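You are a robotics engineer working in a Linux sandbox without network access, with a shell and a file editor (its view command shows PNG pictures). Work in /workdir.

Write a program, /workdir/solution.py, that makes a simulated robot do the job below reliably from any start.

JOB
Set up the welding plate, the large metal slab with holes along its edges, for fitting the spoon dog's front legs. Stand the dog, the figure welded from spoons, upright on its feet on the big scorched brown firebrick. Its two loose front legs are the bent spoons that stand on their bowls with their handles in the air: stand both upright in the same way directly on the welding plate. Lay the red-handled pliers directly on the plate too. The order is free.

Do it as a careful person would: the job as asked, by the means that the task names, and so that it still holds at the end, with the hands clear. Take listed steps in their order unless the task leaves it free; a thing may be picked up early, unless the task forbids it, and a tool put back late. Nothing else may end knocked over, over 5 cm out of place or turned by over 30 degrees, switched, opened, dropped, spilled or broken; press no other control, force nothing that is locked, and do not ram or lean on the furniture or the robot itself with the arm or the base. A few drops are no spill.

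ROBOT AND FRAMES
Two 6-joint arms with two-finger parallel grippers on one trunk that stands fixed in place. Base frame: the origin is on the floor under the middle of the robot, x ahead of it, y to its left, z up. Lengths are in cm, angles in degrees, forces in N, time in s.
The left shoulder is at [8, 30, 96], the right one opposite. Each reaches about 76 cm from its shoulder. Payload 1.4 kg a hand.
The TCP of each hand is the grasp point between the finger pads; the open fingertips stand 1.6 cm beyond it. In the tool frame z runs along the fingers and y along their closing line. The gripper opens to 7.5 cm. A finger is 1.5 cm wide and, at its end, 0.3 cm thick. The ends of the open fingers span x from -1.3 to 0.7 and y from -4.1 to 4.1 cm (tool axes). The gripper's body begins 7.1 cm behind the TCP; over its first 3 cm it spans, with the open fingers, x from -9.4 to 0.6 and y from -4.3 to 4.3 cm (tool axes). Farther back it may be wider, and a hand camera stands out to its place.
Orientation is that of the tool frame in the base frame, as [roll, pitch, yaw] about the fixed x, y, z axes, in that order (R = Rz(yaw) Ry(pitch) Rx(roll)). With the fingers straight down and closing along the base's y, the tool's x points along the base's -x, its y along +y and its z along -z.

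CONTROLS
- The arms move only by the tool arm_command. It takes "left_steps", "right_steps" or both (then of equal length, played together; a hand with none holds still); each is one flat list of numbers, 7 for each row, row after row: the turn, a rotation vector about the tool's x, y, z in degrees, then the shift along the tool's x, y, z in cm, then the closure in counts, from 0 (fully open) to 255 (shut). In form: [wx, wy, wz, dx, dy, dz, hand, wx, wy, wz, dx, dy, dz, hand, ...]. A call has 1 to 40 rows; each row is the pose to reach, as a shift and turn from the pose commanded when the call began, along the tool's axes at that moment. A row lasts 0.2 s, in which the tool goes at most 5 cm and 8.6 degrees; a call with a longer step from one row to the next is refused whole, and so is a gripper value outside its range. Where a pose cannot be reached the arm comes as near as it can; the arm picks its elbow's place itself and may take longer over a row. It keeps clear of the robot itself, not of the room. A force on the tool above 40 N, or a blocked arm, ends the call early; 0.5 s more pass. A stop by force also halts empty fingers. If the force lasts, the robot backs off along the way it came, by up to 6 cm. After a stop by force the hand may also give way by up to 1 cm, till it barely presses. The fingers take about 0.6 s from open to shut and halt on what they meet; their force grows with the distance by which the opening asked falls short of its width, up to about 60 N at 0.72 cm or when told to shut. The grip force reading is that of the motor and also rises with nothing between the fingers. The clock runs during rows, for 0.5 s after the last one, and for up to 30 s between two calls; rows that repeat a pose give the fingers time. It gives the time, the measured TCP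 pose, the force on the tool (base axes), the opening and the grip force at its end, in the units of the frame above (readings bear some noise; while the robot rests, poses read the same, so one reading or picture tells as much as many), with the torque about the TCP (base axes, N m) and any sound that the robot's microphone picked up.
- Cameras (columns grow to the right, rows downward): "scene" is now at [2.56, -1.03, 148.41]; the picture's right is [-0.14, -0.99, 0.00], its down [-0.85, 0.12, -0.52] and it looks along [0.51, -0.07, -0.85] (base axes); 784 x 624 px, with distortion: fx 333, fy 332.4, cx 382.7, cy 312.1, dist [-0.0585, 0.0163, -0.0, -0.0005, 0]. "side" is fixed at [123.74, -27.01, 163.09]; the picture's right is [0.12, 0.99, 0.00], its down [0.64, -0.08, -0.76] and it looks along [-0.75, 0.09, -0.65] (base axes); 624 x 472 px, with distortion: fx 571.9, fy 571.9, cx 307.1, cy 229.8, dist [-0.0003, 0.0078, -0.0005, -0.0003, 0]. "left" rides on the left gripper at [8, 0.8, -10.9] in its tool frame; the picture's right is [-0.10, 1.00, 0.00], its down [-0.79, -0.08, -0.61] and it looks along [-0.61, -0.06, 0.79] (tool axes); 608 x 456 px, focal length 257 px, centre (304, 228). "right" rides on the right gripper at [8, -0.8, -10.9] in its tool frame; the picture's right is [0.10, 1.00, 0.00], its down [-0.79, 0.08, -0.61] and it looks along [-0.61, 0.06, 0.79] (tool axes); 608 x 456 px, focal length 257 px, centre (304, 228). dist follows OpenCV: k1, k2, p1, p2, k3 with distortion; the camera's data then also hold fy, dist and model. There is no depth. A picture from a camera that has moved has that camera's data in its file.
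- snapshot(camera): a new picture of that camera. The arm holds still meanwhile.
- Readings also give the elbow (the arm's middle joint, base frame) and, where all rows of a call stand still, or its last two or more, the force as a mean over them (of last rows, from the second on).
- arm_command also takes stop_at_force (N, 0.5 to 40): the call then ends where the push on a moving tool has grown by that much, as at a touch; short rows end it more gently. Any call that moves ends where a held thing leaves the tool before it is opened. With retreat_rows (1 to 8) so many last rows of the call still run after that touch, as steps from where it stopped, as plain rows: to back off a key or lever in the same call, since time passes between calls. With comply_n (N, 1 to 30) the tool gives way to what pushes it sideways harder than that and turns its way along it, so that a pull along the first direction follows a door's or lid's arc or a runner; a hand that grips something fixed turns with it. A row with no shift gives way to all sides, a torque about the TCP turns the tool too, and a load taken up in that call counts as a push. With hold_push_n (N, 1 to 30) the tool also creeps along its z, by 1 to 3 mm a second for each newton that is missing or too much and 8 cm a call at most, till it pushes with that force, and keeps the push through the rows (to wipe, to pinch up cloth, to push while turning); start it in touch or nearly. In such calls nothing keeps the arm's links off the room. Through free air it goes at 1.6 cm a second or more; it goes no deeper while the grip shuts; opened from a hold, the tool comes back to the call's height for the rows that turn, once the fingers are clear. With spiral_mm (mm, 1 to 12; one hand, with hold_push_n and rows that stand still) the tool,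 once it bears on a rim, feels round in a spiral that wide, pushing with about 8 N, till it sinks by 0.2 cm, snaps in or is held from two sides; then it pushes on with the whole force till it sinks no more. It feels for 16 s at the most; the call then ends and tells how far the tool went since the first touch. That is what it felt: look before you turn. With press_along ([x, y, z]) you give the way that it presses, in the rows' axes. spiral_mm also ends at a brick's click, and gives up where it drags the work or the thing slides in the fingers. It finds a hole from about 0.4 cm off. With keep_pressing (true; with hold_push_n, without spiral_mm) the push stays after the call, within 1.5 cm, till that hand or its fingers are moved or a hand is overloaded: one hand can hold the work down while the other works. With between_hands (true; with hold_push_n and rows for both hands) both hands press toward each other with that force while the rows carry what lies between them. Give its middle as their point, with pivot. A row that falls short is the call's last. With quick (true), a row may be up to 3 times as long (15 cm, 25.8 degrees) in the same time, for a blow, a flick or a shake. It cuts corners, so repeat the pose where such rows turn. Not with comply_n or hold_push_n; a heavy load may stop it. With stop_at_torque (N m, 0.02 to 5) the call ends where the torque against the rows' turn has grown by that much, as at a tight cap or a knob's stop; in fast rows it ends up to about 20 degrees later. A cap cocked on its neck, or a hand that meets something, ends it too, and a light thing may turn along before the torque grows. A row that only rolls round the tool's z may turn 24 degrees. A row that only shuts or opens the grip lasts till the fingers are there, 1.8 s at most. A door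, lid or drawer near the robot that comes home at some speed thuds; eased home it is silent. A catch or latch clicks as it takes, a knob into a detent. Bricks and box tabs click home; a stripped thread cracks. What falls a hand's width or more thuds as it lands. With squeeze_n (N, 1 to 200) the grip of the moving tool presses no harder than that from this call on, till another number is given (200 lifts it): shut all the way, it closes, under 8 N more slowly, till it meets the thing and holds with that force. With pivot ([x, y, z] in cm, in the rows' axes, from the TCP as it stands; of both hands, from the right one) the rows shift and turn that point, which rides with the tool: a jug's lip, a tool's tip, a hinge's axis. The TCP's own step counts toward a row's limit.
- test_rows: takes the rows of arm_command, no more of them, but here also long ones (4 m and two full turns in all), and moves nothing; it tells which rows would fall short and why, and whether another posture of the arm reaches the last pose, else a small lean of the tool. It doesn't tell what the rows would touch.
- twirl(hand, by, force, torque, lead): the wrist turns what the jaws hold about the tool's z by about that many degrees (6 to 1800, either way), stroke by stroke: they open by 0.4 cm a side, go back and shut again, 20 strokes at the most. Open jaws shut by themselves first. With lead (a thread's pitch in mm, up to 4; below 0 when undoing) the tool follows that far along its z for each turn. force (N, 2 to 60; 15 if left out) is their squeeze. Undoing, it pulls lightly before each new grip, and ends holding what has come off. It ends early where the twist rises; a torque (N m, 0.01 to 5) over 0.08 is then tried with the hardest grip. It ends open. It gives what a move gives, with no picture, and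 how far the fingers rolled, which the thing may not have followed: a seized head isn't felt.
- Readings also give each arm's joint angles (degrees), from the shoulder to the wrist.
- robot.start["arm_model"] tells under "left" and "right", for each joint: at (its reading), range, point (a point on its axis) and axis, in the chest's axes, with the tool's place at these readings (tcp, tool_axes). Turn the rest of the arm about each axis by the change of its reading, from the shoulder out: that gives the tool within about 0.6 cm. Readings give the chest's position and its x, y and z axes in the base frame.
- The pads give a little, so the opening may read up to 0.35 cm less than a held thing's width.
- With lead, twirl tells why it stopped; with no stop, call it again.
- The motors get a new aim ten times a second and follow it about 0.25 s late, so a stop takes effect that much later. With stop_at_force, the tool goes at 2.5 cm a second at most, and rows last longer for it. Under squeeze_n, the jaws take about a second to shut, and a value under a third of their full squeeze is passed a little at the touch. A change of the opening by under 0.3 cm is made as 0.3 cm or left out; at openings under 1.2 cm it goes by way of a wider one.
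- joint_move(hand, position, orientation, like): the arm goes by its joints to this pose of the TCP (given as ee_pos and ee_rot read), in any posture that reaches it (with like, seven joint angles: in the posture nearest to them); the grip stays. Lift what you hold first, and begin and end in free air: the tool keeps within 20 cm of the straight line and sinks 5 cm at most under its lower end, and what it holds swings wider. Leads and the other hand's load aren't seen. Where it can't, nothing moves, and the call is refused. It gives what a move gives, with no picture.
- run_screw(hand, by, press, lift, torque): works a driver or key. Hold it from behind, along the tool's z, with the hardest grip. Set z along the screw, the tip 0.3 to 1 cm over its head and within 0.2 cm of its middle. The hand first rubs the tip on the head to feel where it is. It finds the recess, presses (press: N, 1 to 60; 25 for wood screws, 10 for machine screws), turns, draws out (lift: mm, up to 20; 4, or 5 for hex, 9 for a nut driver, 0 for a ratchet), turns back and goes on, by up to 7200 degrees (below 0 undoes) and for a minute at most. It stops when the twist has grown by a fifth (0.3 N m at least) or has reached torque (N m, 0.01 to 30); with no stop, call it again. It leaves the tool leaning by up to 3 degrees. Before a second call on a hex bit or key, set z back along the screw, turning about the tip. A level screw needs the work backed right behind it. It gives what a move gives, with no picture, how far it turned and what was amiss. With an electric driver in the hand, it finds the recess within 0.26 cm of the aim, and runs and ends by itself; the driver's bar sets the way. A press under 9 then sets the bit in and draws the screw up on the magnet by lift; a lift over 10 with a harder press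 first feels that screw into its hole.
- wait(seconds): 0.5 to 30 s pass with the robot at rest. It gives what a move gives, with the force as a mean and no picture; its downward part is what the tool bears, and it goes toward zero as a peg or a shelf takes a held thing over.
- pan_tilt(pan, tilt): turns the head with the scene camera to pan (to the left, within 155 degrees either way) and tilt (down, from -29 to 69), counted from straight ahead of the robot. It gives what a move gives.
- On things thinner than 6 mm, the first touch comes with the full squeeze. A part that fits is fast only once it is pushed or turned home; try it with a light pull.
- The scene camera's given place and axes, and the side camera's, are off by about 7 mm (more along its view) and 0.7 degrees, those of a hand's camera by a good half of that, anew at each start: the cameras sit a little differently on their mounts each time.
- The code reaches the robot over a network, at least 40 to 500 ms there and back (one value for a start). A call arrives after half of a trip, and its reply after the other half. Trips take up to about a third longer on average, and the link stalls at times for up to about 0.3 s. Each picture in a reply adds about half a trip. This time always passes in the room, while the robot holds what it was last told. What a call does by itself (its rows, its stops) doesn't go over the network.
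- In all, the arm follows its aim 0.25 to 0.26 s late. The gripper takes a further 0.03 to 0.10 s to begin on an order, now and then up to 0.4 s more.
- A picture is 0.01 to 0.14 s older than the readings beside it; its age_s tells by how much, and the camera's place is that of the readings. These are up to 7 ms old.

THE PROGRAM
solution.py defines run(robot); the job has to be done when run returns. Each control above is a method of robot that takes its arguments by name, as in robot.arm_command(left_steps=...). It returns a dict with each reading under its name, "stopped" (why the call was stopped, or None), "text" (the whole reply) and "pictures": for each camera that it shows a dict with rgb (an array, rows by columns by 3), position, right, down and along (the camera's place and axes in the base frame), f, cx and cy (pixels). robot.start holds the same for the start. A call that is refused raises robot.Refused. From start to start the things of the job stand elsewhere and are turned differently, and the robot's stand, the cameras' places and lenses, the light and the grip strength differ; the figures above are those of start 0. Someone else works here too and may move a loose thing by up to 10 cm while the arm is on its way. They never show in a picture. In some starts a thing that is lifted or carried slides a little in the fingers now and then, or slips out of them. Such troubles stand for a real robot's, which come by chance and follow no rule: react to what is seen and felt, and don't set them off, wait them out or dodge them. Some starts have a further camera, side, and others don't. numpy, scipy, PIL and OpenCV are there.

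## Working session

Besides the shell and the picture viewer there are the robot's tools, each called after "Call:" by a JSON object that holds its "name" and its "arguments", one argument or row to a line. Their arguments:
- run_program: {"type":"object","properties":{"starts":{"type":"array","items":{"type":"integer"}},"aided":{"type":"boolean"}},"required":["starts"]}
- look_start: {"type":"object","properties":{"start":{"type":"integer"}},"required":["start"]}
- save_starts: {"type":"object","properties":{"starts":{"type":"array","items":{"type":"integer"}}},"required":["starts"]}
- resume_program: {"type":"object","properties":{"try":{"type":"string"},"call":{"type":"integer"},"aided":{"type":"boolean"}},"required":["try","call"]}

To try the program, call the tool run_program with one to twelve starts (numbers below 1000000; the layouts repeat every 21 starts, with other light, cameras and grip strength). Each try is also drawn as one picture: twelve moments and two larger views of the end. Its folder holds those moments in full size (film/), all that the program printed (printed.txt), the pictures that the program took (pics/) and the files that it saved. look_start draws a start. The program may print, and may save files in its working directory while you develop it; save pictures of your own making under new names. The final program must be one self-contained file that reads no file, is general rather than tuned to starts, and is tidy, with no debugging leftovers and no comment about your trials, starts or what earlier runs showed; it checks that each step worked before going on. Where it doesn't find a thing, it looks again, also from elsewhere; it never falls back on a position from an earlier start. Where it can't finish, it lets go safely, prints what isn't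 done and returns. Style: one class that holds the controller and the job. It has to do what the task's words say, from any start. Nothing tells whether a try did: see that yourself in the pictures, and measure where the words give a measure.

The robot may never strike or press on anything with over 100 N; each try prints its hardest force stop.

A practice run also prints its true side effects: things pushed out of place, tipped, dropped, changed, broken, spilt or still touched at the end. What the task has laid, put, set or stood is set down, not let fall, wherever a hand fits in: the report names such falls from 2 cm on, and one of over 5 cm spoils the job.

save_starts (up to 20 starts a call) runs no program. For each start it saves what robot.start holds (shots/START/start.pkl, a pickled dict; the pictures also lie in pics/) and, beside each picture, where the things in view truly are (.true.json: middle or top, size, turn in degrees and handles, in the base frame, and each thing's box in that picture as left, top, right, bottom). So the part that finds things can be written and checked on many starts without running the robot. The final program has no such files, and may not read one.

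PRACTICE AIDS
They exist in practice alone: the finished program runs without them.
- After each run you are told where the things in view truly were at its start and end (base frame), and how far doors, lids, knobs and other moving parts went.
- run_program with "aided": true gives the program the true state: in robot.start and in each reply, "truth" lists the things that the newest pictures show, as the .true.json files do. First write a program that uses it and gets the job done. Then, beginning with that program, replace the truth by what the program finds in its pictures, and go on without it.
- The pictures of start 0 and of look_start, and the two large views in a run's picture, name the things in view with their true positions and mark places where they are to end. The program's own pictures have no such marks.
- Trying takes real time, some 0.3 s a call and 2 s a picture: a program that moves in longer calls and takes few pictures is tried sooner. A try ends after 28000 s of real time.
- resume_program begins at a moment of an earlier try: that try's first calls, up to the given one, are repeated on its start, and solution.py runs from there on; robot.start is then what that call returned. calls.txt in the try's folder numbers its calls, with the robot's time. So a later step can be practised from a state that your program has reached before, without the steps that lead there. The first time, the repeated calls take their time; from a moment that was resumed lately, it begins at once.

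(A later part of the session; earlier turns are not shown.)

```bash
cd /workdir && cat src/p5*.py src/p6*.py
```

```text
# ---------------------------------------------------------------- the job

BENCH_HEIGHT = 85.
HEAD_AIMS = ((-8, 52), (-25, 50), (12, 50), (-8, 40))
# At rest the hands leave the head's view free, and their cameras see the bench from both sides.
REST = {'left': pose((36, 37, 109), pointing(-25, 32)), 'right': pose((36, -45, 109), pointing(20, 34))}
LOOKOUTS = {'left': (pose((38, 24, 108), pointing(-10, 25)), pose((42, 14, 110), pointing(-45, 30))),
            'right': (pose((38, -32, 110), pointing(0, 30)), pose((40, -16, 111), pointing(35, 33)))}

# Where the unknowns lie in the calibration state, and how far each may be expected to be off.
HEAD, PLATE = np.arange(0, 6), np.arange(6, 10)
JOINTS = {'left': np.arange(10, 16), 'right': np.arange(28, 34)}
MOUNT = {hand: JOINTS[hand] + 6 for hand in HANDS}
SLACK = {hand: JOINTS[hand] + 12 for hand in HANDS}
SLACK_SPREAD = np.array([.25] * 3 + [.12] * 3)
STATE_SPREAD = np.r_[[.45] * 3, .4, .4, .6, 20, 20, .4, 20,
                     np.tile(np.r_[.9, .9, .9, 1.5, 1.5, 2.5, [.3] * 3, .25, .25, .35, SLACK_SPREAD], 2)]


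SUPPORTS = {'dog': 'brick', 'first leg': 'plate', 'second leg': 'plate', 'pliers': 'plate'}
MOST_ATTEMPTS = 7
ARM_ZONE = 70.
STOPOVER_COST = 2.
RULED_OUT = 10.
Move = namedtuple('Move', 'cost name hand grasp goal goals costs')


def risk_of(gap, comfortable):
    """Nothing from a comfortable gap on, 1 where the gap closes, and ruled out beyond that."""
    return np.clip(1 - gap / comfortable, 0, 2) ** 2 + RULED_OUT * (gap < 0)


def reach_risk(hand, tool):
    return risk_of(reach_margin(hand, tool) - .3, 2.5)


def drawn_in(hand, tool, distance, rise):
    """A pose, or a stack of them, shifted toward an arm's base and upward."""
    result = tool.copy()
    result[..., :3, 3] += distance * unit((ARM_BASE[hand] - tool[..., :3, 3]) * [1, 1, 0]) + rise * UP
    return result


class Trouble(Exception):
    """A step did not work out."""


class PlateSetter:
    """Calibrates the robot, finds the things and moves them to their places."""

    def __init__(self, robot):
        self.robot = robot
        self.readings = robot.start
        self.rng = np.random.default_rng(0)
        self.state = np.zeros(len(STATE_SPREAD))
        self.covariance = np.diag(STATE_SPREAD ** 2)
        self.commanded = {hand: self.read_pose(hand) for hand in HANDS}
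        self.closure = dict.fromkeys(HANDS, 0)
        self.overview = None
        self.things = {}
        self.odds = np.zeros((1, 4))
        self.hold = self.load = None
        self.attempts = dict.fromkeys(SUPPORTS, 0)

    # ------------------------------------------------------------ calibration

    def read_pose(self, hand):
        rotation = Rotation.from_euler('xyz', self.readings[hand + '_ee_rot'], degrees=True)
        return pose(self.readings[hand + '_ee_pos'], rotation.as_matrix())

    def opening(self, hand):
        return self.readings[hand + '_gripper_width']

    def tool_pose(self, hand):
        """Where the tool truly is."""
        reading = self.read_pose(hand)
        return nudge(reading, joint_effect(hand, reading) @ self.state[JOINTS[hand]] + self.state[SLACK[hand]])

    def reading_for(self, hand, tool):
        """What the arm reads when the tool truly is at a pose."""
        reading = tool
        for _ in range(2):
            reading = nudge(tool, -joint_effect(hand, reading) @ self.state[JOINTS[hand]] - self.state[SLACK[hand]])
        return reading

    @staticmethod
    def head_view(raw, state):
        return raw._replace(frame=raw.frame @ nudge(np.eye(4), state[HEAD]))

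    @staticmethod
    def camera_mount(hand, state):
        return CAMERA_IN_TOOL[hand] @ nudge(np.eye(4), state[MOUNT[hand]])

    def plate_pose(self, state=None):
        x, y, z, yaw = (self.state if state is None else state)[PLATE]
        return standing(x, y, BENCH_HEIGHT + PLATE_THICKNESS + z, yaw)

    def fused(self, misfit, unknowns, start=None):
        """The state and covariance that also explain misfit(state), an array of pixel errors in
        units of their noise. Starting from a given state, outliers get little weight."""
        prior = np.linalg.inv(self.covariance)
        state = (self.state if start is None else start).copy()
        for round_ in range(4):
            errors = misfit(state)
            jacobian = np.zeros((errors.size, len(state)))
            for index in unknowns:
                probe = state.copy()
                probe[index] += .01
                jacobian[:, index] = (misfit(probe) - errors).ravel() / .01
            weights = np.repeat(1 / (1 + (errors ** 2).sum(1)), 2)
            if start is None and round_ == 0:
                weights[:] = 1
            information = prior + jacobian.T @ (jacobian * weights[:, None])
            state -= np.linalg.solve(information, prior @ (state - self.state) + jacobian.T @ (weights * errors.ravel()))
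        return state, np.linalg.inv(information)

    def find_holes(self, view):
        """Pixels of the round dark spots that could be the plate's holes."""
        cell = .2
        x, y = np.meshgrid(np.arange(20, 100, cell), np.arange(-90, 70, cell), indexing='ij')
        pixels = project(view, np.dstack([x, y, np.full_like(x, self.plate_pose()[2, 3])]))
        top = sample(np.where(view.hidden, np.float32(0), channel(view, 'grey')), pixels)
        ring = disc(8) - np.pad(disc(6), 2)
        darkness = cv2.erode(blurred(top, 1), ring) - blurred(top, 2)
        peaks = np.argwhere((darkness > .4) & (darkness == cv2.dilate(darkness, disc(5))) & (top > 0))
        spots = []
        for i, j in sorted(peaks, key=lambda peak: -darkness[tuple(peak)])[:25]:
            window = np.s_[max(i - 6, 0):i + 7, max(j - 6, 0):j + 7]
            brightness = np.exp(top[window])
            weights = np.clip(.7 - brightness / np.percentile(brightness, 80), 0, .3)
            if 25 < weights.sum() / .3 < 80:
                spots.append((pixels[window] * weights[..., None]).sum((0, 1)) / weights.sum())
        return np.array(spots).reshape(-1, 2)

    def locate_plate(self, raw):
        """Finds the plate by the pattern of its holes and calibrates the head camera on it."""
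        view = self.head_view(raw, self.state)
        pixels = self.find_holes(view)
        if len(pixels) < 4:
            return False
        spots = at_height(view, pixels, self.plate_pose()[2, 3])[:, :2] @ [1, 1j]
        holes = PLATE_HOLES[:, :2] @ [1, 1j]
        best = 0
        for a, b in itertools.combinations(range(len(spots)), 2):
            for i, j in itertools.permutations(range(len(holes)), 2):
                factor = (spots[b] - spots[a]) / (holes[j] - holes[i])
                if abs(abs(factor) - 1) < .04:
                    centre = spots[a] - factor * holes[i]
                    gaps = np.abs((centre + factor * holes)[:, None] - spots)
                    merit = np.clip(1 - gaps.min(1) ** 2, 0, 1).sum()
                    if merit > best:
                        best, match = merit, (centre, factor, gaps.min(1) < 1, gaps.argmin(1))
        if best < 4.3:
            return False
        centre, factor, seen, spot = match
        self.state[PLATE[[0, 1, 3]]] = centre.real, centre.imag, np.degrees(np.angle(factor))
        loose = PLATE[[0, 1, 3]]
        self.covariance[loose], self.covariance[:, loose] = 0, 0
        self.covariance[loose, loose] = STATE_SPREAD[loose] ** 2
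        self.state, self.covariance = self.fused(
            lambda state: (project(self.head_view(raw, state), apply(self.plate_pose(state), PLATE_HOLES[seen]))
                           - pixels[spot[seen]]) / .5, np.r_[HEAD, PLATE])
        return True

    def plate_corners(self):
        return apply(self.plate_pose(), np.c_[PLATE_TOP, np.zeros(4)])[:, :2]

    def ground_level(self):
        return self.plate_pose()[2, 3] - PLATE_THICKNESS

    def ground_points(self, view, pixels):
        """Where rays meet the bare plate or bench, and whether it is the plate."""
        height = self.plate_pose()[2, 3]
        on_plate = inside_by(self.plate_corners(), at_height(view, pixels, height)) > 0
        return at_height(view, pixels, height - PLATE_THICKNESS * ~on_plate), on_plate

    def calibrate_fingers(self, hand, raw):
        """Tells from the fingers' outlines how the camera sits on the hand."""
        view = raw._replace(frame=self.camera_mount(hand, self.state), hidden=np.zeros_like(raw.hidden), cache={})
        edges = finger_edges(self.opening(hand))
        doubt = np.sqrt(np.diag(self.covariance)[MOUNT[hand][3]])
        _, found = climb(lambda frames, sigma: edge_support(view, edges, frames, sigma).mean(1), np.eye(4),
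                         [.3, .3, .3, .3, .3, .3], (3, 2, 1.2, .8) if doubt > .15 else (2, 1.2, .8), self.rng)
        support = edge_support(view, edges, found[None], .8)[0]
        if min(half.mean() for half in np.split(support, 2)) > .4:
            marks = edges.points[np.linspace(0, len(support) - 1, 8).astype(int)]
            pixels = project(view, apply(found, marks))
            self.state, self.covariance = self.fused(
                lambda state: project(raw._replace(frame=self.camera_mount(hand, state)), marks) - pixels, MOUNT[hand])

    def mask_gripper(self, hand, raw):
        """Marks the fingers and the gripper's body in a hand picture."""
        view = raw._replace(frame=self.camera_mount(hand, self.state))
        finger = np.vstack([(.65, 6.1, -6.), FINGER_OUTLINE, (-4.6, 3.75, -3.9), (-6., 3.75, -7.)])
        finger -= [0, (FULL_OPENING - self.opening(hand)) / 2, 0]
        body = np.array([(x, y, z) for x, z in ((0., -5.2), (.65, -10.)) for y in (-6.2, 6.2)])
        for part in (finger, finger * [1, -1, 1]):
            cv2.fillPoly(raw.hidden, [project(view, part).astype(np.int32)], 1)
        cv2.fillConvexPoly(raw.hidden, cv2.convexHull(project(view, body).astype(np.int32)), 1)
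        raw.hidden[:] = cv2.dilate(raw.hidden, disc(3))

    def calibrate_hand(self, hand, raw):
        """Finds the hand camera's true pose by matching the bench's texture to the overview.
        Gives the calibrated view, and whether the match succeeded."""
        reading = raw.frame @ inverse(CAMERA_IN_TOOL[hand])
        effect = joint_effect(hand, reading)
        slack = SLACK[hand]
        self.state[slack], self.covariance[slack], self.covariance[:, slack] = 0, 0, 0
        self.covariance[slack, slack] = SLACK_SPREAD ** 2

        def hand_view(state):
            return raw._replace(
                frame=nudge(reading, effect @ state[JOINTS[hand]] + state[slack]) @ self.camera_mount(hand, state))

        rows, columns = raw.hidden.shape
        grid = np.dstack(np.meshgrid(np.arange(columns), np.arange(rows)))
        seen = grain(cv2.pyrDown(channel(raw, 'grey')))
        doubt = np.sqrt(np.trace(effect[:3] @ self.covariance[np.ix_(JOINTS[hand], JOINTS[hand])] @ effect[:3].T))
        state = self.state
        for reach in (22, 7, 3) if doubt > 1.5 else (7, 3):
            view, head = hand_view(state), self.head_view(self.overview, state)
            source = project(head, self.ground_points(view, grid)[0])
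            usable = (sample(self.bare, source) > 0) & (rays(view, grid)[..., 2] < -.25) & (raw.hidden == 0)
            expected = grain(cv2.pyrDown(sample(channel(head, 'grey'), source)))
            origins, pixels = (2 * half_size for half_size in match_patches(expected, seen, usable[::2, ::2], reach))
            if len(origins) > 12 and reach > 3:
                keep = agreeing(rays(view, origins), rays(view, pixels), .015, self.rng)
                origins, pixels = origins[keep], pixels[keep]
            if len(origins) <= 12:
                return hand_view(self.state), False
            points, on_plate = self.ground_points(view, origins)
            marks = project(head, points)

            def misfit(state):
                heights = self.plate_pose(state)[2, 3] - PLATE_THICKNESS * ~on_plate
                points = at_height(self.head_view(self.overview, state), marks, heights)
                return (project(hand_view(state), points) - pixels) / 1.5

            state, covariance = self.fused(misfit, np.r_[HEAD, PLATE[2], JOINTS[hand], MOUNT[hand], slack],
                                           state if reach == 3 else None)
        matched = (np.linalg.norm(misfit(state), axis=1) < 1).sum() > 15
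        if matched:
            self.state, self.covariance = state, covariance
        return hand_view(self.state), matched

    # ------------------------------------------------------------ seeing

    def snapshot(self, camera):
        return make_view(self.robot.snapshot(camera=camera)['pictures'][camera])

    def hand_look(self, hand):
        """A calibrated picture of a hand's camera."""
        raw = self.snapshot(hand)
        if self.closure[hand] < 200:
            self.calibrate_fingers(hand, raw)
        self.mask_gripper(hand, raw)
        return self.calibrate_hand(hand, raw)

    def head_snapshot(self):
        """A picture of the head camera with the arms masked."""
        raw = self.snapshot('scene')
        view = self.head_view(raw, self.state)
        for hand in HANDS:
            centres, radii = arm_balls(hand, self.tool_pose(hand), self.opening(hand))
            blot(raw.hidden, view, np.c_[centres, 1.1 * radii + .5], 1)
        return raw

    def surface_masks(self, view):
        """Splits a picture of the work area into bare surface and clutter, which is dark or coloured."""
        rows, columns = view.hidden.shape
        points, _ = self.ground_points(view, np.dstack(np.meshgrid(np.arange(columns), np.arange(rows))))
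        grey = blurred(channel(view, 'grey'), .8)
        near = (np.abs(points[..., 0] - 65) < 45) & (np.abs(points[..., 1]) < 75) & (view.hidden == 0)
        light = near & (grey > np.percentile(grey[near], 85) - .9)
        tint = np.log(blurred(view.rgb.astype(np.float32), 1) + 20)
        tint = tint - tint.mean(-1, keepdims=True)
        coloured = np.linalg.norm(tint - np.median(tint[light], 0), axis=-1) > .12
        level = cv2.medianBlur(np.uint8(grey * 40), 41) / 40
        odd = (np.abs(grey - level) > .55) | (grey < np.median(grey[light]) - 1.1)
        clutter = cv2.morphologyEx(np.uint8((odd | coloured) & near), cv2.MORPH_CLOSE, disc(2))
        blot(clutter, view, np.c_[apply(self.plate_pose(), PLATE_HOLES), np.full(len(PLATE_HOLES), 1.3)], 0)
        return np.uint8(near & (clutter == 0)), clutter

    def set_overview(self, raw):
        """Keeps a head picture as the map of the bench."""
        self.overview = raw
        self.bare, self.clutter = self.surface_masks(self.head_view(raw, self.state))

    # ------------------------------------------------------------ finding the things

    def slabs(self):
        """The outline and height of the bench's part in reach, of the plate and of the brick."""
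        plate = self.plate_corners()
        front = plate[:, 0].min() - 2
        slabs = {'bench': (np.array([[front, -65], [80, -65], [80, 52], [front, 52]]), self.ground_level()),
                 'plate': (plate, self.plate_pose()[2, 3])}
        if 'brick' in self.things:
            top = apply(self.things['brick'], np.c_[BRICK_TOP, [BRICK_HEIGHT] * 4])
            slabs['brick'] = top[:, :2], top[0, 2]
        return slabs

    def grounded(self, places):
        """Places at the height of what lies beneath them."""
        heights = np.full(len(places), self.ground_level())
        for corners, top in self.slabs().values():
            heights[inside_by(corners, places) > 0] = top
        return np.c_[places[:, :2], heights]

    def balls_of(self, name):
        balls = BODIES[KINDS[name]]
        return np.c_[apply(self.things[name], balls[:, :3]), balls[:, 3]]

    def balls_apart_from(self, *names):
        return np.vstack([self.balls_of(name) for name in self.things if name not in (*names, 'brick')]
                         + [np.zeros(4)])

    def fit(self, kind, views, frame, spread=(0, 0, 6, .6, .6, 0), sigmas=(1.6, 1.), count=60, stiffness=0.):
        """The score and pose of the best fit near a pose; the spread is in base axes."""
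        origin = pose(frame[:3, 3])
        rest = inverse(origin) @ frame
        score, found = climb(lambda frames, sigma: shape_score(views, SHAPES[kind], frames @ rest, sigma),
                             origin, spread, sigmas, self.rng, stiffness=stiffness, count=count)
        return score, found @ rest

    def search(self, name, views, around=None):
        """The best fit of a thing near a pose or anywhere in reach, apart from the other things."""
        kind, head = KINDS[name], views[0]
        how = SEARCHES[kind]
        places = np.mgrid[25:80:how.grid, -65:52:how.grid].reshape(2, -1).T
        if around is not None:
            places = places[np.linalg.norm(places - around[:2, 3], axis=1) < 13]
        places = self.grounded(places[inside_by(self.slabs()['bench'][0], places) > 0])
        grey = channel(head, 'grey')
        contrast = np.sqrt(blurred((blurred(grey, .8) - blurred(grey, 5)) ** 2, head.focal[0] / 65))
        places = places[look_up(head, contrast, places, 0) >= how.contrast]
        taken = cKDTree(self.balls_apart_from(name)[:, :3])
        places = places[taken.query(places)[0] > 1.5]
        starts = [] if around is None else [around]
        if len(places):
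            starts += candidates(views if kind == 'leg' else [head], SHAPES[kind], np.eye(4), places,
                                 how.sigma, how.spacing, 8 if starts else 24)
        fits = [self.fit(kind, views, start) for start in starts]
        fits = [(score, frame) for score, frame in fits if taken.query(frame[:3, 3])[0] > 1.5]
        return max(fits, key=lambda entry: entry[0], default=(0, None))

    def find(self, name, views):
        """Finds a thing anew, first near where it was last known to be."""
        kind, last = KINDS[name], self.things.pop(name, None)
        score, frame = (0, None) if last is None else self.search(name, views, last)
        needed = SEARCHES[kind].score * (.7 if frame is not None and alike(frame, last, 1.2, 10) else 1)
        if score < needed:
            needed = SEARCHES[kind].score
            score, frame = self.search(name, views)
        self.note('found', name, score, frame)
        if score >= needed:
            self.things[name] = self.fit(kind, views, frame, (0, 0, 1.5, .15, .15, 0), (.9,), 120)[1]

    def map_odds(self, head):
        """Marks where other odds and ends lie around."""
        mask = self.clutter.copy()
        blot(mask, head, self.balls_apart_from() + [0, 0, 0, .9], 0)
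        for name, (corners, top) in list(self.slabs().items())[1:]:
            depth, blur = (BRICK_HEIGHT, 5) if name == 'brick' else (PLATE_THICKNESS, 3)
            rims = np.int32(project(head, np.vstack([np.c_[corners, [z] * 4] for z in (top, top - depth)])).round())
            sides = cv2.fillConvexPoly(np.zeros_like(mask), cv2.convexHull(rims), 1)
            if name == 'plate':
                cv2.fillConvexPoly(sides, rims[:4], 0)
            mask[cv2.dilate(sides, disc(blur)) > 0] = 0
        pixels = np.argwhere(cv2.morphologyEx(mask, cv2.MORPH_OPEN, np.ones((2, 2), np.uint8)))[:, ::-1]
        points = np.unique(np.round(self.ground_points(head, pixels)[0] * [2, 2, 10]), axis=0) / [2, 2, 10]
        points = np.vstack([points[inside_by(self.slabs()['bench'][0], points) > 0] + .4 * UP, np.zeros(3)])
        self.odds = np.c_[points, np.full(len(points), .2)]

    def hand_views(self, *hands):
        """The views of those hand cameras that could be calibrated."""
        return [view for view, matched in map(self.hand_look, hands) if matched]

    def survey(self):
        """Brings the hands to rest and finds everything anew, from further places if need be."""
        for hand in HANDS:
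            self.travel(hand, REST[hand])
        self.set_overview(self.head_snapshot())
        views = self.hand_views(*HANDS)
        views.insert(0, self.head_view(self.overview, self.state))
        for name in KINDS:
            self.find(name, views)
        for lookouts in zip(*LOOKOUTS.values()):
            missing = [name for name in KINDS if name not in self.things]
            if missing:
                for hand, lookout in zip(HANDS, lookouts):
                    if self.arm_risk(hand, lookout) < 1:
                        self.travel(hand, lookout)
                        views += self.hand_views(hand)
                        self.travel(hand, REST[hand])
                for name in missing:
                    self.find(name, views)
        self.map_odds(views[0])

    def note(self, *what):
        pass
```

```bash
cd /workdir && cat src/p7*.py src/p8*.py src/p9*.py
```

```text
    # ------------------------------------------------------------ planning

    def crowding(self, centres, radii, obstacles, floor=0., room=4.):
        """The risk that balls touch an obstacle, the odds and ends or a slab that is higher than a
        floor. The centres may be a stack of sets; the floor may differ from ball to ball."""
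        risk = 0
        for balls, comfortable in ((obstacles, room), (self.odds, room / 3)):
            distances, nearest = cKDTree(balls[:, :3]).query(centres, distance_upper_bound=comfortable + 6)
            risk += risk_of((distances - np.r_[balls[:, 3], 0][nearest] - radii).min(-1), comfortable)
        for corners, top in self.slabs().values():
            gaps = np.maximum(-inside_by(corners, centres), centres[..., 2] - top) - radii
            risk += risk_of(np.where(top > floor + .5, gaps, np.inf).min(-1), 2)
        return risk

    def arm_risk(self, hand, tool, opening=FULL_OPENING, working_on=None, floor=0., load=None):
        """The risk of a tool pose, or of each in a stack. The arm may come close to the thing that
        it works on, and its fingers to that thing's floor. A load is that thing's pose in the tool."""
        other = HANDS[hand == 'left']
        centres, radii = arm_balls(hand, tool, opening)
        if load is not None:
            balls = BODIES[KINDS[working_on]]
            centres = np.concatenate([centres, apply(tool @ load, balls[:, :3])], -2)
            radii = np.r_[radii, balls[:, 3]]
        obstacles = np.vstack([self.balls_apart_from(working_on),
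                               np.c_[arm_balls(other, self.tool_pose(other), FULL_OPENING)]])
        floors = np.where(np.arange(len(radii)) < FINGER_BALLS, floor, 0)
        return reach_risk(hand, tool) + self.crowding(centres, radii, obstacles, floors)

    def grasp_risk(self, name, hand, grasp, frame):
        """The risk of coming to a thing at a pose, or of leaving it there, and of lifting it."""
        tool = frame @ grasp.frame
        risks = [self.arm_risk(hand, tool @ pose((0, 0, -back)), grasp.opening, name, frame[..., 2, 3:])
                 for back in (0, STANDOFF / 2, STANDOFF)]
        return np.max(risks, 0) + reach_risk(hand, drawn_in(hand, tool, 1, LIFT)) / 2

    def route(self, hand, start, end, opening, working_on=None, load=None):
        """The cost and the poses of the safest way between two tool poses; a load stays upright."""
        routes = []
        for rise, radius in itertools.product((0, 3, 6, 10), (80, 54, 48, 42, 36)):
            height = max(start[2, 3], end[2, 3]) + rise
            first, last = (drawn_in(hand, tool, max(np.linalg.norm((tool[:3, 3] - ARM_BASE[hand])[:2]) - radius, 0),
                                    height - tool[2, 3]) for tool in (start, end))
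            across = sweep(hand, first, last) if load is None else line(first, last, 1.5)
            path = np.concatenate([line(start, first, 1.5), across, line(last, end, 1.5)])
            risks = self.arm_risk(hand, path, opening, working_on, load=load)
            blocked = risks >= RULED_OUT
            routes.append((risks[~blocked].sum() / 10 + len(path) / 100 + RULED_OUT * blocked[3:].sum(), path))
        return min(routes, key=lambda entry: entry[0])

    def spots(self, name, support, step=1.5, turn_step=10):
        """Free upright poses for a thing on a slab, and how little each one is to be liked."""
        kind = KINDS[name]
        corners, top = self.slabs()[support]
        places = np.mgrid[25:80:step, -65:52:step].reshape(2, -1).T
        places = places[inside_by(corners, places) > 1]
        frames = np.repeat([standing(0, 0, top, yaw) for yaw in range(0, 360, turn_step)], len(places), 0)
        frames[:, :2, 3] = np.tile(places, (360 // turn_step, 1))
        costs = 2 * risk_of(inside_by(corners, apply(frames, FOOTPRINTS[kind])).min(-1) - 1, 3)
        frames, costs = frames[costs < RULED_OUT], costs[costs < RULED_OUT]
        balls = BODIES[kind][::3]
        costs += self.crowding(apply(frames, balls[:, :3]), balls[:, 3] + .7, self.balls_apart_from(name), top, 8)
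        return frames[costs < RULED_OUT], costs[costs < RULED_OUT]

    def goal_choices(self, name, hand, grasp, goals, costs, count):
        """The best few goals for a thing that is held in a given way, each with its cost."""
        turning = np.abs(np.angle((goals[:, 0, 0] + 1j * goals[:, 1, 0]) / complex(*self.things[name][:2, 0])))
        rough = costs + turning / 10
        best = np.argsort(rough + reach_risk(hand, goals @ grasp.frame))[:400]
        totals = rough[best] + self.grasp_risk(name, hand, grasp, goals[best])
        return [(totals[i], goals[best[i]]) for i in np.argsort(totals)[:count] if totals[i] < RULED_OUT]

    def best_move(self, name, goals, costs):
        """The safest way for one arm to take a thing to one of some goals, or None."""
        frame, moves = self.things[name], []
        for hand, grasp in itertools.product(HANDS, GRASPS[KINDS[name]]):
            taking = grasp.cost + self.grasp_risk(name, hand, grasp, frame)
            if taking < RULED_OUT and len(goals):
                moves += [Move(taking + cost, name, hand, grasp, goal, goals, costs)
                          for cost, goal in self.goal_choices(name, hand, grasp, goals, costs, 2)]
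        checked = []
        for move in sorted(moves, key=lambda move: move.cost):
            if len(checked) < 5:
                hand, grasp = move.hand, move.grasp
                ends = [drawn_in(hand, place @ grasp.frame, 1, LIFT) for place in (frame, move.goal)]
                cost = (self.route(hand, REST[hand], frame @ grasp.frame @ pose((0, 0, -STANDOFF)), grasp.opening)[0]
                        + self.route(hand, *ends, grasp.widths[1], name, inverse(grasp.frame))[0])
                if cost < RULED_OUT:
                    checked.append(move._replace(cost=move.cost + cost))
        return min(checked, key=lambda move: move.cost, default=None)

    def stopovers(self, name, goals, costs):
        """Spots to put a thing down on the way, with the cost of going on from there to a goal."""
        spots, own = (np.concatenate(part) for part in zip(*(self.spots(name, slab, 2, 20) for slab in ('plate', 'bench'))))
        onward = np.full(len(spots), np.inf)
        for hand, grasp in itertools.product(HANDS, GRASPS[KINDS[name]]):
            placing = grasp.cost + (costs + reach_risk(hand, goals @ grasp.frame)).min(initial=np.inf)
            if placing < RULED_OUT:
                onward = np.minimum(onward, placing + reach_risk(hand, spots @ grasp.frame))
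        total = own + onward + (spots[:, 2, 3] < self.ground_level() + 1)
        return spots[total < RULED_OUT], total[total < RULED_OUT]

    def in_place(self, name):
        """Whether a thing stands wholly on the support that the job names for it."""
        if name not in self.things or SUPPORTS[name] not in self.slabs():
            return False
        frame, (corners, top) = self.things[name], self.slabs()[SUPPORTS[name]]
        return abs(frame[2, 3] - top) < .5 and inside_by(corners, apply(frame, FOOTPRINTS[KINDS[name]])).min() > 0

    def in_the_way(self, name, frames, margin=0):
        """Whether a leg at a pose would stand where the arm that brings the pliers needs room."""
        if KINDS[name] != 'leg' or 'pliers' not in self.things or self.in_place('pliers'):
            return np.zeros(frames.shape[:-2], bool)
        base = min(ARM_BASE.values(), key=lambda base: np.linalg.norm(base - self.things['pliers'][:3, 3]))
        return np.linalg.norm(frames[..., :2, 3] - base[:2], axis=-1) < ARM_ZONE + margin

    def goals(self, name):
        spots, costs = self.spots(name, SUPPORTS[name])
        free = ~self.in_the_way(name, spots, 2)
        return (spots[free], costs[free]) if free.any() else (spots, costs)

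    def next_move(self):
        """The move to make next, straight to a goal or to a stopover; None if there is none."""
        for name, support in SUPPORTS.items():
            if name not in self.things or support not in self.slabs() or self.attempts[name] >= MOST_ATTEMPTS:
                continue
            if self.in_place(name) and not self.in_the_way(name, self.things[name]):
                continue
            goals, costs = self.goals(name)
            moves = [self.best_move(name, goals, costs)]
            if not self.in_place(name) and (moves[0] is None or moves[0].cost > STOPOVER_COST):
                spots, onward = self.stopovers(name, goals, costs)
                moves.append(self.best_move(name, spots, onward + STOPOVER_COST))
            if any(moves):
                return min(filter(None, moves), key=lambda move: move.cost)
        return None

    # ------------------------------------------------------------ moving

    def command(self, hand, poses, openings=None):
        """Plays commanded poses as rows, one each; the fingers may change their opening row by row."""
        closures = [self.closure[hand]] * len(poses) if openings is None else [
            round(255 * (1 - opening / FULL_OPENING)) for opening in openings]
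        for first in range(0, len(poses), 40):
            rows = []
            for target, closure in zip(poses[first:first + 40], closures[first:]):
                step = inverse(self.commanded[hand]) @ target
                rows += [float(value) for value in (*turn_of(step[:3, :3]), *step[:3, 3], closure)]
            self.readings = self.robot.arm_command(**{hand + '_steps': rows})
            self.commanded[hand], self.closure[hand] = target, closure
            if self.readings['stopped'] or 'out of reach' in self.readings['text']:
                self.commanded[hand] = self.read_pose(hand)
                raise Trouble(f"the {hand} arm stopped: {self.readings['stopped'] or 'out of reach'}")

    def follow(self, hand, path, speed):
        """Moves the tool through true poses at up to speed cm a row, starting and ending gently."""
        knots = [self.commanded[hand]] + [self.reading_for(hand, tool) for tool in path]
        twists = np.array([twist_between(a, b) for a, b in zip(knots, knots[1:])])
        run = np.r_[0, np.cumsum(np.maximum(np.linalg.norm(twists[:, :3], axis=1) / 2,
                                            np.linalg.norm(twists[:, 3:], axis=1)) + 1e-6)]
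        count = int(run[-1] / speed) + 3
        pace = np.minimum(np.minimum(np.arange(1, count + 1), np.arange(count, 0, -1)) * .35, 1)
        places = np.interp(np.cumsum(pace) / pace.sum() * run[-1], run, np.arange(len(knots)))
        starts = np.minimum(places.astype(int), len(twists) - 1)
        self.command(hand, [nudge(knots[i], twists[i] * (place - i)) for i, place in zip(starts, places)])

    def go_straight(self, hand, tool, speed=1.5):
        self.follow(hand, line(self.tool_pose(hand), tool), speed)

    def travel(self, hand, tool):
        """Takes an empty hand to a pose on the safest way."""
        if not alike(self.tool_pose(hand), tool, 1.5, 4):
            self.follow(hand, self.route(hand, self.tool_pose(hand), tool, self.opening(hand))[1], 3.5)

    def settle(self, hand, tool):
        """Makes up for what the soft joints fall short of a pose."""
        for _ in range(2):
            miss = twist_between(self.tool_pose(hand), tool)
            if np.linalg.norm(miss[3:]) < .15 or np.linalg.norm(miss[3:]) > 2.5:
                break
            self.command(hand, [nudge(self.commanded[hand], .8 * miss)] * 2)

    def set_opening(self, hand, *openings):
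        self.command(hand, [self.commanded[hand]] * (len(openings) + 2), openings + openings[-1:] * 2)

    def touch_down(self, hand, tool):
        """Lowers the hand from just above a pose until it sinks no further, and takes the push off."""
        self.go_straight(hand, raised(tool, .9), 1.)
        self.settle(hand, raised(tool, .9))
        heights = [self.tool_pose(hand)[2, 3]]
        while heights[-1] > tool[2, 3] - 2:
            self.command(hand, [raised(self.commanded[hand], -.4)])
            heights.append(self.tool_pose(hand)[2, 3])
            steps = 3 if heights[-1] < tool[2, 3] + .5 else 6
            if len(heights) > steps and heights[-1 - steps] - heights[-1] < .12 * steps:
                break
        self.note('down', np.array(heights) - tool[2, 3])
        self.command(hand, [raised(self.commanded[hand], self.read_pose(hand)[2, 3] - self.commanded[hand][2, 3])] * 2)

    # ------------------------------------------------------------ handling

    def close_views(self):
        """What the head and both hands see, with the clamp hidden since it may stand in front."""
        views = [self.hand_look(hand)[0] for hand in HANDS]
        views.insert(0, self.head_view(self.head_snapshot(), self.state))
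        if 'clamp' in self.things:
            for view in views:
                blot(view.hidden, view, self.balls_of('clamp'), 1)
        return views

    def approach(self, move):
        """Brings the open hand in front of a thing, and finds the thing exactly from there."""
        name, hand, grasp = move.name, move.hand, move.grasp
        self.set_opening(hand, grasp.opening)
        self.travel(hand, self.things[name] @ grasp.frame @ pose((0, 0, -STANDOFF)))
        score, frame = self.fit(KINDS[name], self.close_views(), self.things[name],
                                (0, 0, 3, .5, .5, 0), (2.5, 1.5, 1., .8), 120, .005)
        self.note('near', name, score, frame)
        if score < SEARCHES[KINDS[name]].score * .85 or not alike(frame, self.things[name], 1.5, 15):
            raise Trouble(f'the {name} is no longer where it was')
        self.things[name] = frame

    def grip(self, move):
        name, hand, grasp = move.name, move.hand, move.grasp
        tool = self.things[name] @ grasp.frame
        if name == 'pliers':
            self.touch_down(hand, tool)
        else:
            self.go_straight(hand, tool)
            self.settle(hand, tool)
        self.hold = move
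        self.set_opening(hand, *np.arange(grasp.opening - .7, grasp.widths[0], -.7), 0)
        self.load = inverse(self.tool_pose(hand)) @ self.things[name]
        self.note('gripped', name, self.opening(hand), self.things[name])
        if not self.holding():
            raise Trouble(f'the fingers have not shut on the {name} properly')

    def holding(self):
        """Whether the shut fingers stand as far apart as the held thing is wide."""
        least, most = self.hold.grasp.widths
        return least <= self.opening(self.hold.hand) <= most

    def lift(self):
        hand = self.hold.hand
        above = drawn_in(hand, self.tool_pose(hand), 1, LIFT)
        self.go_straight(hand, raised(above, .5), 1.)
        self.settle(hand, above)

    def check_load(self, views):
        """Measures how the held thing sits in the fingers."""
        name, tool = self.hold.name, self.tool_pose(self.hold.hand)
        if not self.holding():
            raise Trouble(f'the {name} has slipped out of the fingers')
        if name == 'pliers':
            score, found = self.fit(name, views, tool @ self.load, (0, 0, 8, .6, .6, .4), (4, 2.5, 1.5, 1.), 160, .003)
        else:
            score, found = climb(lambda frames, sigma: shape_score(views, SHAPES[KINDS[name]], frames @ self.load, sigma),
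                                 tool, (1.5, 4, 1.5, .4, .15, .4), (3, 2, 1.2, .8), self.rng, stiffness=.003)
            found = found @ self.load
        self.note('load', name, score, found)
        if score >= SEARCHES[KINDS[name]].score * .7:
            self.load = inverse(tool) @ found

    def route_with_load(self, goal):
        name, hand = self.hold.name, self.hold.hand
        return self.route(hand, self.tool_pose(hand), drawn_in(hand, goal @ inverse(self.load), 1, LIFT),
                          self.opening(hand), name, self.load)

    def goal_for_load(self):
        """The best of the move's goals for the thing as it really sits in the fingers."""
        move = self.hold
        choices = self.goal_choices(move.name, move.hand, move.grasp._replace(frame=inverse(self.load)),
                                    move.goals, move.costs, 6)
        cost, goal = min(((cost + self.route_with_load(goal)[0], goal) for cost, goal in choices),
                         key=lambda entry: entry[0], default=(np.inf, None))
        self.note('goal', cost, goal)
        if cost >= 2 * RULED_OUT:
            raise Trouble(f'the {move.name} cannot be set down as it is held')
        return goal

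    def carry(self, goal):
        """Takes the held thing to just above a pose."""
        path = self.route_with_load(goal)[1]
        self.follow(self.hold.hand, path, 2.)
        self.settle(self.hold.hand, path[-1])

    def set_down(self, goal):
        """Stands the held thing at a pose and lets go of it."""
        name, hand = self.hold.name, self.hold.hand
        self.touch_down(hand, goal @ inverse(self.load))
        self.things[name] = goal
        self.note('landed', name, self.tool_pose(hand) @ self.load)
        if name == 'dog':
            self.set_opening(hand, .7)
            self.command(hand, [pose(.5 * goal[:3, 0]) @ self.commanded[hand]] * 2)
        self.let_go()
        self.note('released', name)

    def let_go(self):
        hand, opening = self.hold.hand, self.hold.grasp.opening
        self.set_opening(hand, *np.arange(max(self.opening(hand), .7) + .5, opening, .35), opening)
        self.hold = None

    def back_off(self, hand, distance):
        self.go_straight(hand, self.tool_pose(hand) @ pose((0, 0, -distance)))

    def make(self, move):
        self.approach(move)
        self.grip(move)
        self.lift()
        self.check_load(self.close_views())
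        goal = self.goal_for_load()
        self.carry(goal)
        self.check_load(self.close_views())
        self.set_down(goal)
        self.back_off(move.hand, STANDOFF)

    def recover(self, move):
        """Ends a move that went wrong: what is still held goes back to where it was taken from."""
        if self.hold and self.holding():
            self.carry(self.things[move.name])
            self.set_down(self.things[move.name])
        elif self.hold:
            self.let_go()
        self.back_off(move.hand, 4)

    # ------------------------------------------------------------ the job

    def start_up(self):
        """Lifts the hands out of the head's view and calibrates the cameras and the arms."""
        for hand in HANDS:
            start = self.tool_pose(hand)
            back = pose((-6, 0, 6)) @ start
            high = pose((27, 1.2 * ARM_BASE[hand][1], 105), pointing(0, 25))
            self.follow(hand, np.concatenate([line(start, back), sweep(hand, back, high), sweep(hand, high, REST[hand])]), 3.5)
        for pan, tilt in HEAD_AIMS:
            self.readings = self.robot.pan_tilt(pan=pan, tilt=tilt)
            picture = self.head_snapshot()
            if self.locate_plate(picture):
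                break
        else:
            raise Trouble('the welding plate was not found')
        self.set_overview(picture)
        for hand in HANDS:
            for lookout in (*LOOKOUTS[hand], REST[hand]):
                self.follow(hand, sweep(hand, self.tool_pose(hand), lookout), 3.5)
                if lookout is not REST[hand]:
                    self.hand_look(hand)

    def work(self):
        self.start_up()
        while True:
            self.survey()
            move = self.next_move()
            if move is None:
                break
            self.attempts[move.name] += 1
            self.note('move', move)
            try:
                self.make(move)
            except Trouble as trouble:
                self.note('trouble', trouble)
                self.recover(move)
        for name, support in SUPPORTS.items():
            if not self.in_place(name):
                print(f'Not done: the {name} is not in place on the {support}.')


def run(robot):
    PlateSetter(robot).work()
```

```bash
cd /workdir && cat dev/hook2.py dev/hook3.py dev/e3.py dev/mk.sh dev/mkdev.sh dev/g1.py dev/g2.py dev/an.py; ls; ls dev
```

```text
# ======== dev helpers
import pickle, time, traceback
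np.set_printoptions(precision=2,suppress=True,linewidth=200)
OFF={'leg':('bent spoon leg',(-.45,0)),'dog':('spoon dog',(5,0)),'pliers':('pliers',(0,1.)),'brick':('scorched firebrick',(1.7,.7))}
class Spy:
    def __init__(s,r): s.r=r; s.start=r.start; s.Refused=r.Refused; s.log=[]; s.truth=r.start.get('truth'); s.n=0
    def __getattr__(s,n):
        def f(**k):
            rep=getattr(s.r,n)(**k); s.n+=1
            if 'truth' in rep: s.truth=rep['truth']
            q=dict(rep)
            if q.get('pictures'): q['pictures']={c:{a:b for a,b in p.items() if a!='rgb'} for c,p in q['pictures'].items()}
            s.log.append((n,k,q)); return rep
        return f
class X(PlateSetter):
    notes=[]
    def note(s,*a):
        s.notes.append((s.robot.n,time.process_time(),tuple(tuple(x._replace(grasp=tuple(x.grasp)))[:5] if isinstance(x,Move) else str(x) if isinstance(x,Exception) else x for x in a),s.state.copy(),dict(s.things),None if s.load is None else s.load.copy()))
        if a[0]=='trouble': print(s.robot.n,a[1])
    def head_snapshot(s):
        s.note('head',s.covariance.copy()); return super().head_snapshot()
def run(robot):
    r=Spy(robot); s=X(r)
    try: s.work()
    except Exception: print(traceback.format_exc()[-600:])
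    st={k:v for k,v in r.start.items() if k!='pictures'}
    pickle.dump((st,r.log,s.notes),open('log2.pkl','wb'))


def restore(robot,run,call):
    st,L,N=pickle.load(open('/workdir/runs/%s/log2.pkl'%run,'rb')); r=Spy(robot); s=X(r)
    nt=[x for x in N if x[0]<=call][-1]; s.state=nt[3].copy(); s.things=dict(nt[4]); s.covariance=[x for x in N if x[2][0]=='head' and x[0]<=call][-1][2][1].copy()
    s.readings=st; s.commanded={h:s.read_pose(h) for h in HANDS}
    for n,k,rep in L[:call]:
        if n!='snapshot': s.readings=rep
        for h in HANDS:
            if h+'_steps' in k:
                w=k[h+'_steps'][-7:]; s.closure[h]=w[6]; s.commanded[h]=s.read_pose(h) if rep['stopped'] or 'out of reach' in rep['text'] else s.commanded[h]@pose(w[3:6],turn(*w[:3]))
    s.set_overview(s.head_snapshot()); return r,s
def save(r,s): pickle.dump(({k:v for k,v in r.start.items() if k!='pictures'},r.log,s.notes),open('log2.pkl','wb'))
def tell(s,h,tag,name):
    ts=[t for t in s.robot.truth if t['name']==OFF[name][0]]; p=s.tool_pose(h)[:3,3]; t=min(ts,key=lambda t:np.linalg.norm(p-t['centre']))
    print(tag,'z%.1f w%.2f'%(p[2],s.opening(h)),t['centre'],t['yaw'],t['tilt'],t['foot_top_z'][0],end='; ')
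def G(side,lean,skew,roll,x,y,half):
    R=turn(0,0,side+skew)@turn(roll,0,0)@pointing(0,lean); tips=np.array([(a,b,c) for b in(-half,half) for a,c in((.65,1.6),(-.31,1.42))])@R.T
    low=tips[np.argsort(tips[:,2])[:2]].mean(0)
    return pose((x-low[0],y-low[1],-tips[:,2].min()),R)
def run(robot):
    r,s=restore(robot,'013_start4',157); h='left'; s.map_odds(s.head_view(s.overview,s.state))
    for g,op in ((G(180,-33,3,-16,-1.6,-1.7,.6),2.8),(G(0,40,4,17,-2,-1.7,.6),2.8),(G(180,-33,0,-24,-1.6,-1.6,.6),3.)):
        F=s.things['pliers']; print('\nreach %.1f'%reach_margin(h,F@g),posture(h,F@g).angles.round(),end=' '); m=Move(0,'pliers',h,Grasp(g,op,(.7,2.2),0),F,0,0)
        try:
            s.approach(m); T=s.things['pliers']@g; s.go_straight(h,raised(T,1.),1.5); s.settle(h,raised(T,1.))
            for i in range(6): s.command(h,[raised(s.commanded[h],-.4)])
            tell(s,h,'down','pliers'); s.hold=m; s.set_opening(h,2.1,1.4,.7,0); tell(s,h,'shut','pliers'); s.load=inverse(s.tool_pose(h))@s.things['pliers']
            s.lift(); tell(s,h,'up','pliers'); s.close_views(); T1=s.tool_pose(h); s.go_straight(h,pose((-8,-6,3))@T1,2); s.go_straight(h,T1,2); tell(s,h,'back','pliers')
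            s.set_down(s.things['pliers']); tell(s,h,'set','pliers'); s.back_off(h,7)
            print([t['yaw'] for t in r.truth if t['name']=='teaspoon'],end='')
        except Trouble as e: print(e); s.recover(m)
    save(r,s)
#!/bin/bash
# builds /workdir/dev/sol.py (clean) from the parts
cat /workdir/src/p*.py > /workdir/dev/sol.py
#!/bin/bash
/workdir/dev/mk.sh; cat /workdir/dev/sol.py /workdir/dev/hook2.py > /workdir/solution.py
from f1 import *
J,_,_,_=list(load())[2]; ODDS=apply(inverse(J.plate_pose()),pickle.load(open('world.pkl','rb'))[2][2][:-1,:3])
def rd(j):
    j.readings=dict(j.readings)
    for h in HANDS: j.readings[h+'_ee_pos']=REST[h][:3,3]; j.readings[h+'_ee_rot']=Rotation.from_matrix(REST[h][:3,:3]).as_euler('xyz',degrees=True)
def world(s):
    T=truth(s); j=PlateSetter(Fake(start(0))); rd(j); j.state[PLATE[:2]]=get(T,'welding plate')[0]['centre'][:2]
    for n in ('brick','dog','pliers'): j.things[n]=true_frames(T,n)[0]
    j.things['first leg'],j.things['second leg']=sorted(true_frames(T,'leg'),key=lambda F:F[1,3])
    j.things['clamp']=j.plate_pose()@standing(-12.22,34.9,-2,-90)
    P=apply(j.plate_pose(),ODDS); P=P[cKDTree(j.balls_of('clamp')[:,:2]+[2,0]).query(P[:,:2])[0]>4]; j.odds=np.c_[P,np.full(len(P),.2)]
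    return j
def desc(j,m):
    t=m.goal@m.grasp.frame; p=j.things[m.name]@m.grasp.frame; az=lambda t:np.degrees(np.arctan2(t[1,2],t[0,2]))
    return '%s%s %.1f[%d,%d,%d y%d az%d>%d l%d r%.1f/%.1f]'%(m.name[:3],m.hand[0].upper(),m.cost,*m.goal[:3,3].round(),yaw_of(m.goal),az(p),az(t),180-tilt_of(t),reach_margin(m.hand,p),reach_margin(m.hand,t))
def play(j):
    out=[]; t=time.time()
    while True:
        m=j.next_move()
        if m is None: break
        out.append(desc(j,m)); j.things[m.name]=m.goal; j.attempts[m.name]+=1
    return ' '.join(out)+' %s %.0fs'%([n for n in SUPPORTS if not j.in_place(n)],time.time()-t)
if __name__=='__main__':
    for s in map(int,sys.argv[1:]): print(s,play(world(s)),flush=True)
from g1 import *
def G(side,lean,skew,roll):
    R=turn(0,0,side+skew)@turn(roll,0,0)@pointing(0,lean); tips=np.array([(x,y,z) for y in(-2.5,2.5) for x,z in((.65,1.6),(-.31,1.42))])@R.T
    return pose((-.8,0,-tips[:,2].min()),R)
for nm,(x,y) in dict(nom=(59.2,18.9),px=(64.2,18.9),my=(59.2,13.9),pxpy=(64.2,23.9)).items():
    F=standing(x,y,85,-90); print(nm)
    for side,lean in ((0,42),(0,50),(0,0),(180,0),(180,-15),(180,-25),(180,-33),(180,-38)):
        row=[]
        for sk,ro in ((0,0),(6,0),(12,0),(18,0),(24,0),(0,4),(12,4),(18,4)):
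            T=F@G(side,lean,sk,ro if side==0 else -ro); a=posture('left',T); row.append('%4.1f/%4d'%(51.62-a.stretch,a.angles[5]))
        print('  ',side,'%3d'%lean,' '.join(row),'j4 %d j5 %d'%tuple(a.angles[3:5]))
import sys,pickle,glob,json
from r1 import *
from t2 import OFF
def loadlog(d):
    d=d if '/' in d else sorted(glob.glob('../runs/*_start'+d))[-1]
    st,L,N=pickle.load(open(d+'/log2.pkl','rb')); TR=[st.get('truth')]
    for n,k,rep in L: TR.append(rep.get('truth',TR[-1]))
    return d,st,L,N,TR
def est2true(state,TR):
    c=get(TR[0],'welding plate')[0]['centre']; x,y,z,yaw=state[PLATE]
    return standing(c[0],c[1],87,0)@inverse(standing(x,y,87+z,yaw))
def cmp(F,kind,T,E):
    """error of estimated frame against the nearest true thing: dx dy dz dyaw | est tilt/true tilt"""
    if F is None or kind not in OFF or T is None: return ''
    G=E@F; c=apply(G,np.array([-OFF[kind][1][0],-OFF[kind][1][1],{'leg':6.1,'dog':9.2,'pliers':.8,'brick':1.5}[kind]]))
    ts=get(T,OFF[kind][0])
    if not ts: return '(unseen)'
    t=min(ts,key=lambda t:np.linalg.norm(c-t['centre'])); d=c-t['centre']
    return '%.1f,%.1f,%.1f y%.0f t%.0f/%.0f'%(*d,(yaw_of(G)-t['yaw']-90*(kind=='brick')+180)%360-180,tilt_of(G),t['tilt'])
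def report(d,found=False):
    d,st,L,N,TR=loadlog(d); print(d,len(L),'cpu',round(N[-1][1])); line_=''
    for n,t,a,state,things,load in N:
        E=est2true(state,TR) if TR[0] else None; T=TR[n]; k=a[0]
        if k=='found':
            if found or a[2]<SEARCHES[KINDS[a[1]]].score+.04: line_+=' [%s %.2f %s]'%(a[1][:3],a[2],cmp(a[3],KINDS[a[1]],T,E))
        elif k=='move':
            if line_: print(line_)
            c,name,hand,g,goal=a[1]; tl=things[name]@g[0]
            line_='%d %s%s %.1f az%d l%d w%.1f (%d,%d)>(%d,%d):'%(n,name[:3],hand[0].upper(),c,np.degrees(np.arctan2(tl[1,2],tl[0,2])),180-tilt_of(tl),g[2][0],*things[name][:2,3],*goal[:2,3])
        elif k=='near': line_+=' near %.2f %s;'%(a[2],cmp(a[3],KINDS[a[1]],T,E))
        elif k=='gripped': line_+=' w%.2f %s;'%(a[2],cmp(a[3],KINDS[a[1]],T,E))
        elif k=='load': line_+=' load %.2f %s;'%(a[2],cmp(a[3],KINDS[a[1]],T,E))
        elif k=='goal': line_+=' g%.1f%s;'%(a[1],'' if a[2] is None else '(%d,%d)'%tuple(a[2][:2,3]))
        elif k=='down': line_+=' dn%d %.1f;'%(len(a[1]),a[1][-1])
        elif k=='landed': line_+=' land %s;'%cmp(a[2],KINDS[a[1]],T,E)
        elif k=='released': line_+=' rel %s;'%cmp(things[a[1]],KINDS[a[1]],T,E)
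        elif k=='trouble': line_+=' !!%d %s'%(n,a[1])
        elif k not in('head','carry','goal'): line_+=' %s;'%(a,)
    print(line_)
if __name__=='__main__':
    for d in sys.argv[1:]:
        if d!='-f': report(d,'-f' in sys.argv)
dev
pics
runs
shots
solution.py
src
start0
a1.py
a2.py
a3.py
a4.py
a5.py
a6.py
an.py
base.py
e1.py
e2.py
e3.py
f1.py
f2.py
f3.py
f4.py
f5.py
f6.py
f7.py
g1.py
g2.py
hook.py
hook2.py
hook3.py
mk.sh
mkdev.sh
o0.txt
o1.txt
o2.txt
o4.txt
o8.txt
plate.png
r1.py
rp.py
sol.py
surv.pkl
t1.py
t2.py
t3.py
t4.py
tab.py
tab.txt
tr.py
util.py
v.png
v_left.png
v_right.png
v_scene.png
v_side.png
views.pkl
world.pkl
x0.py
x1.py
```

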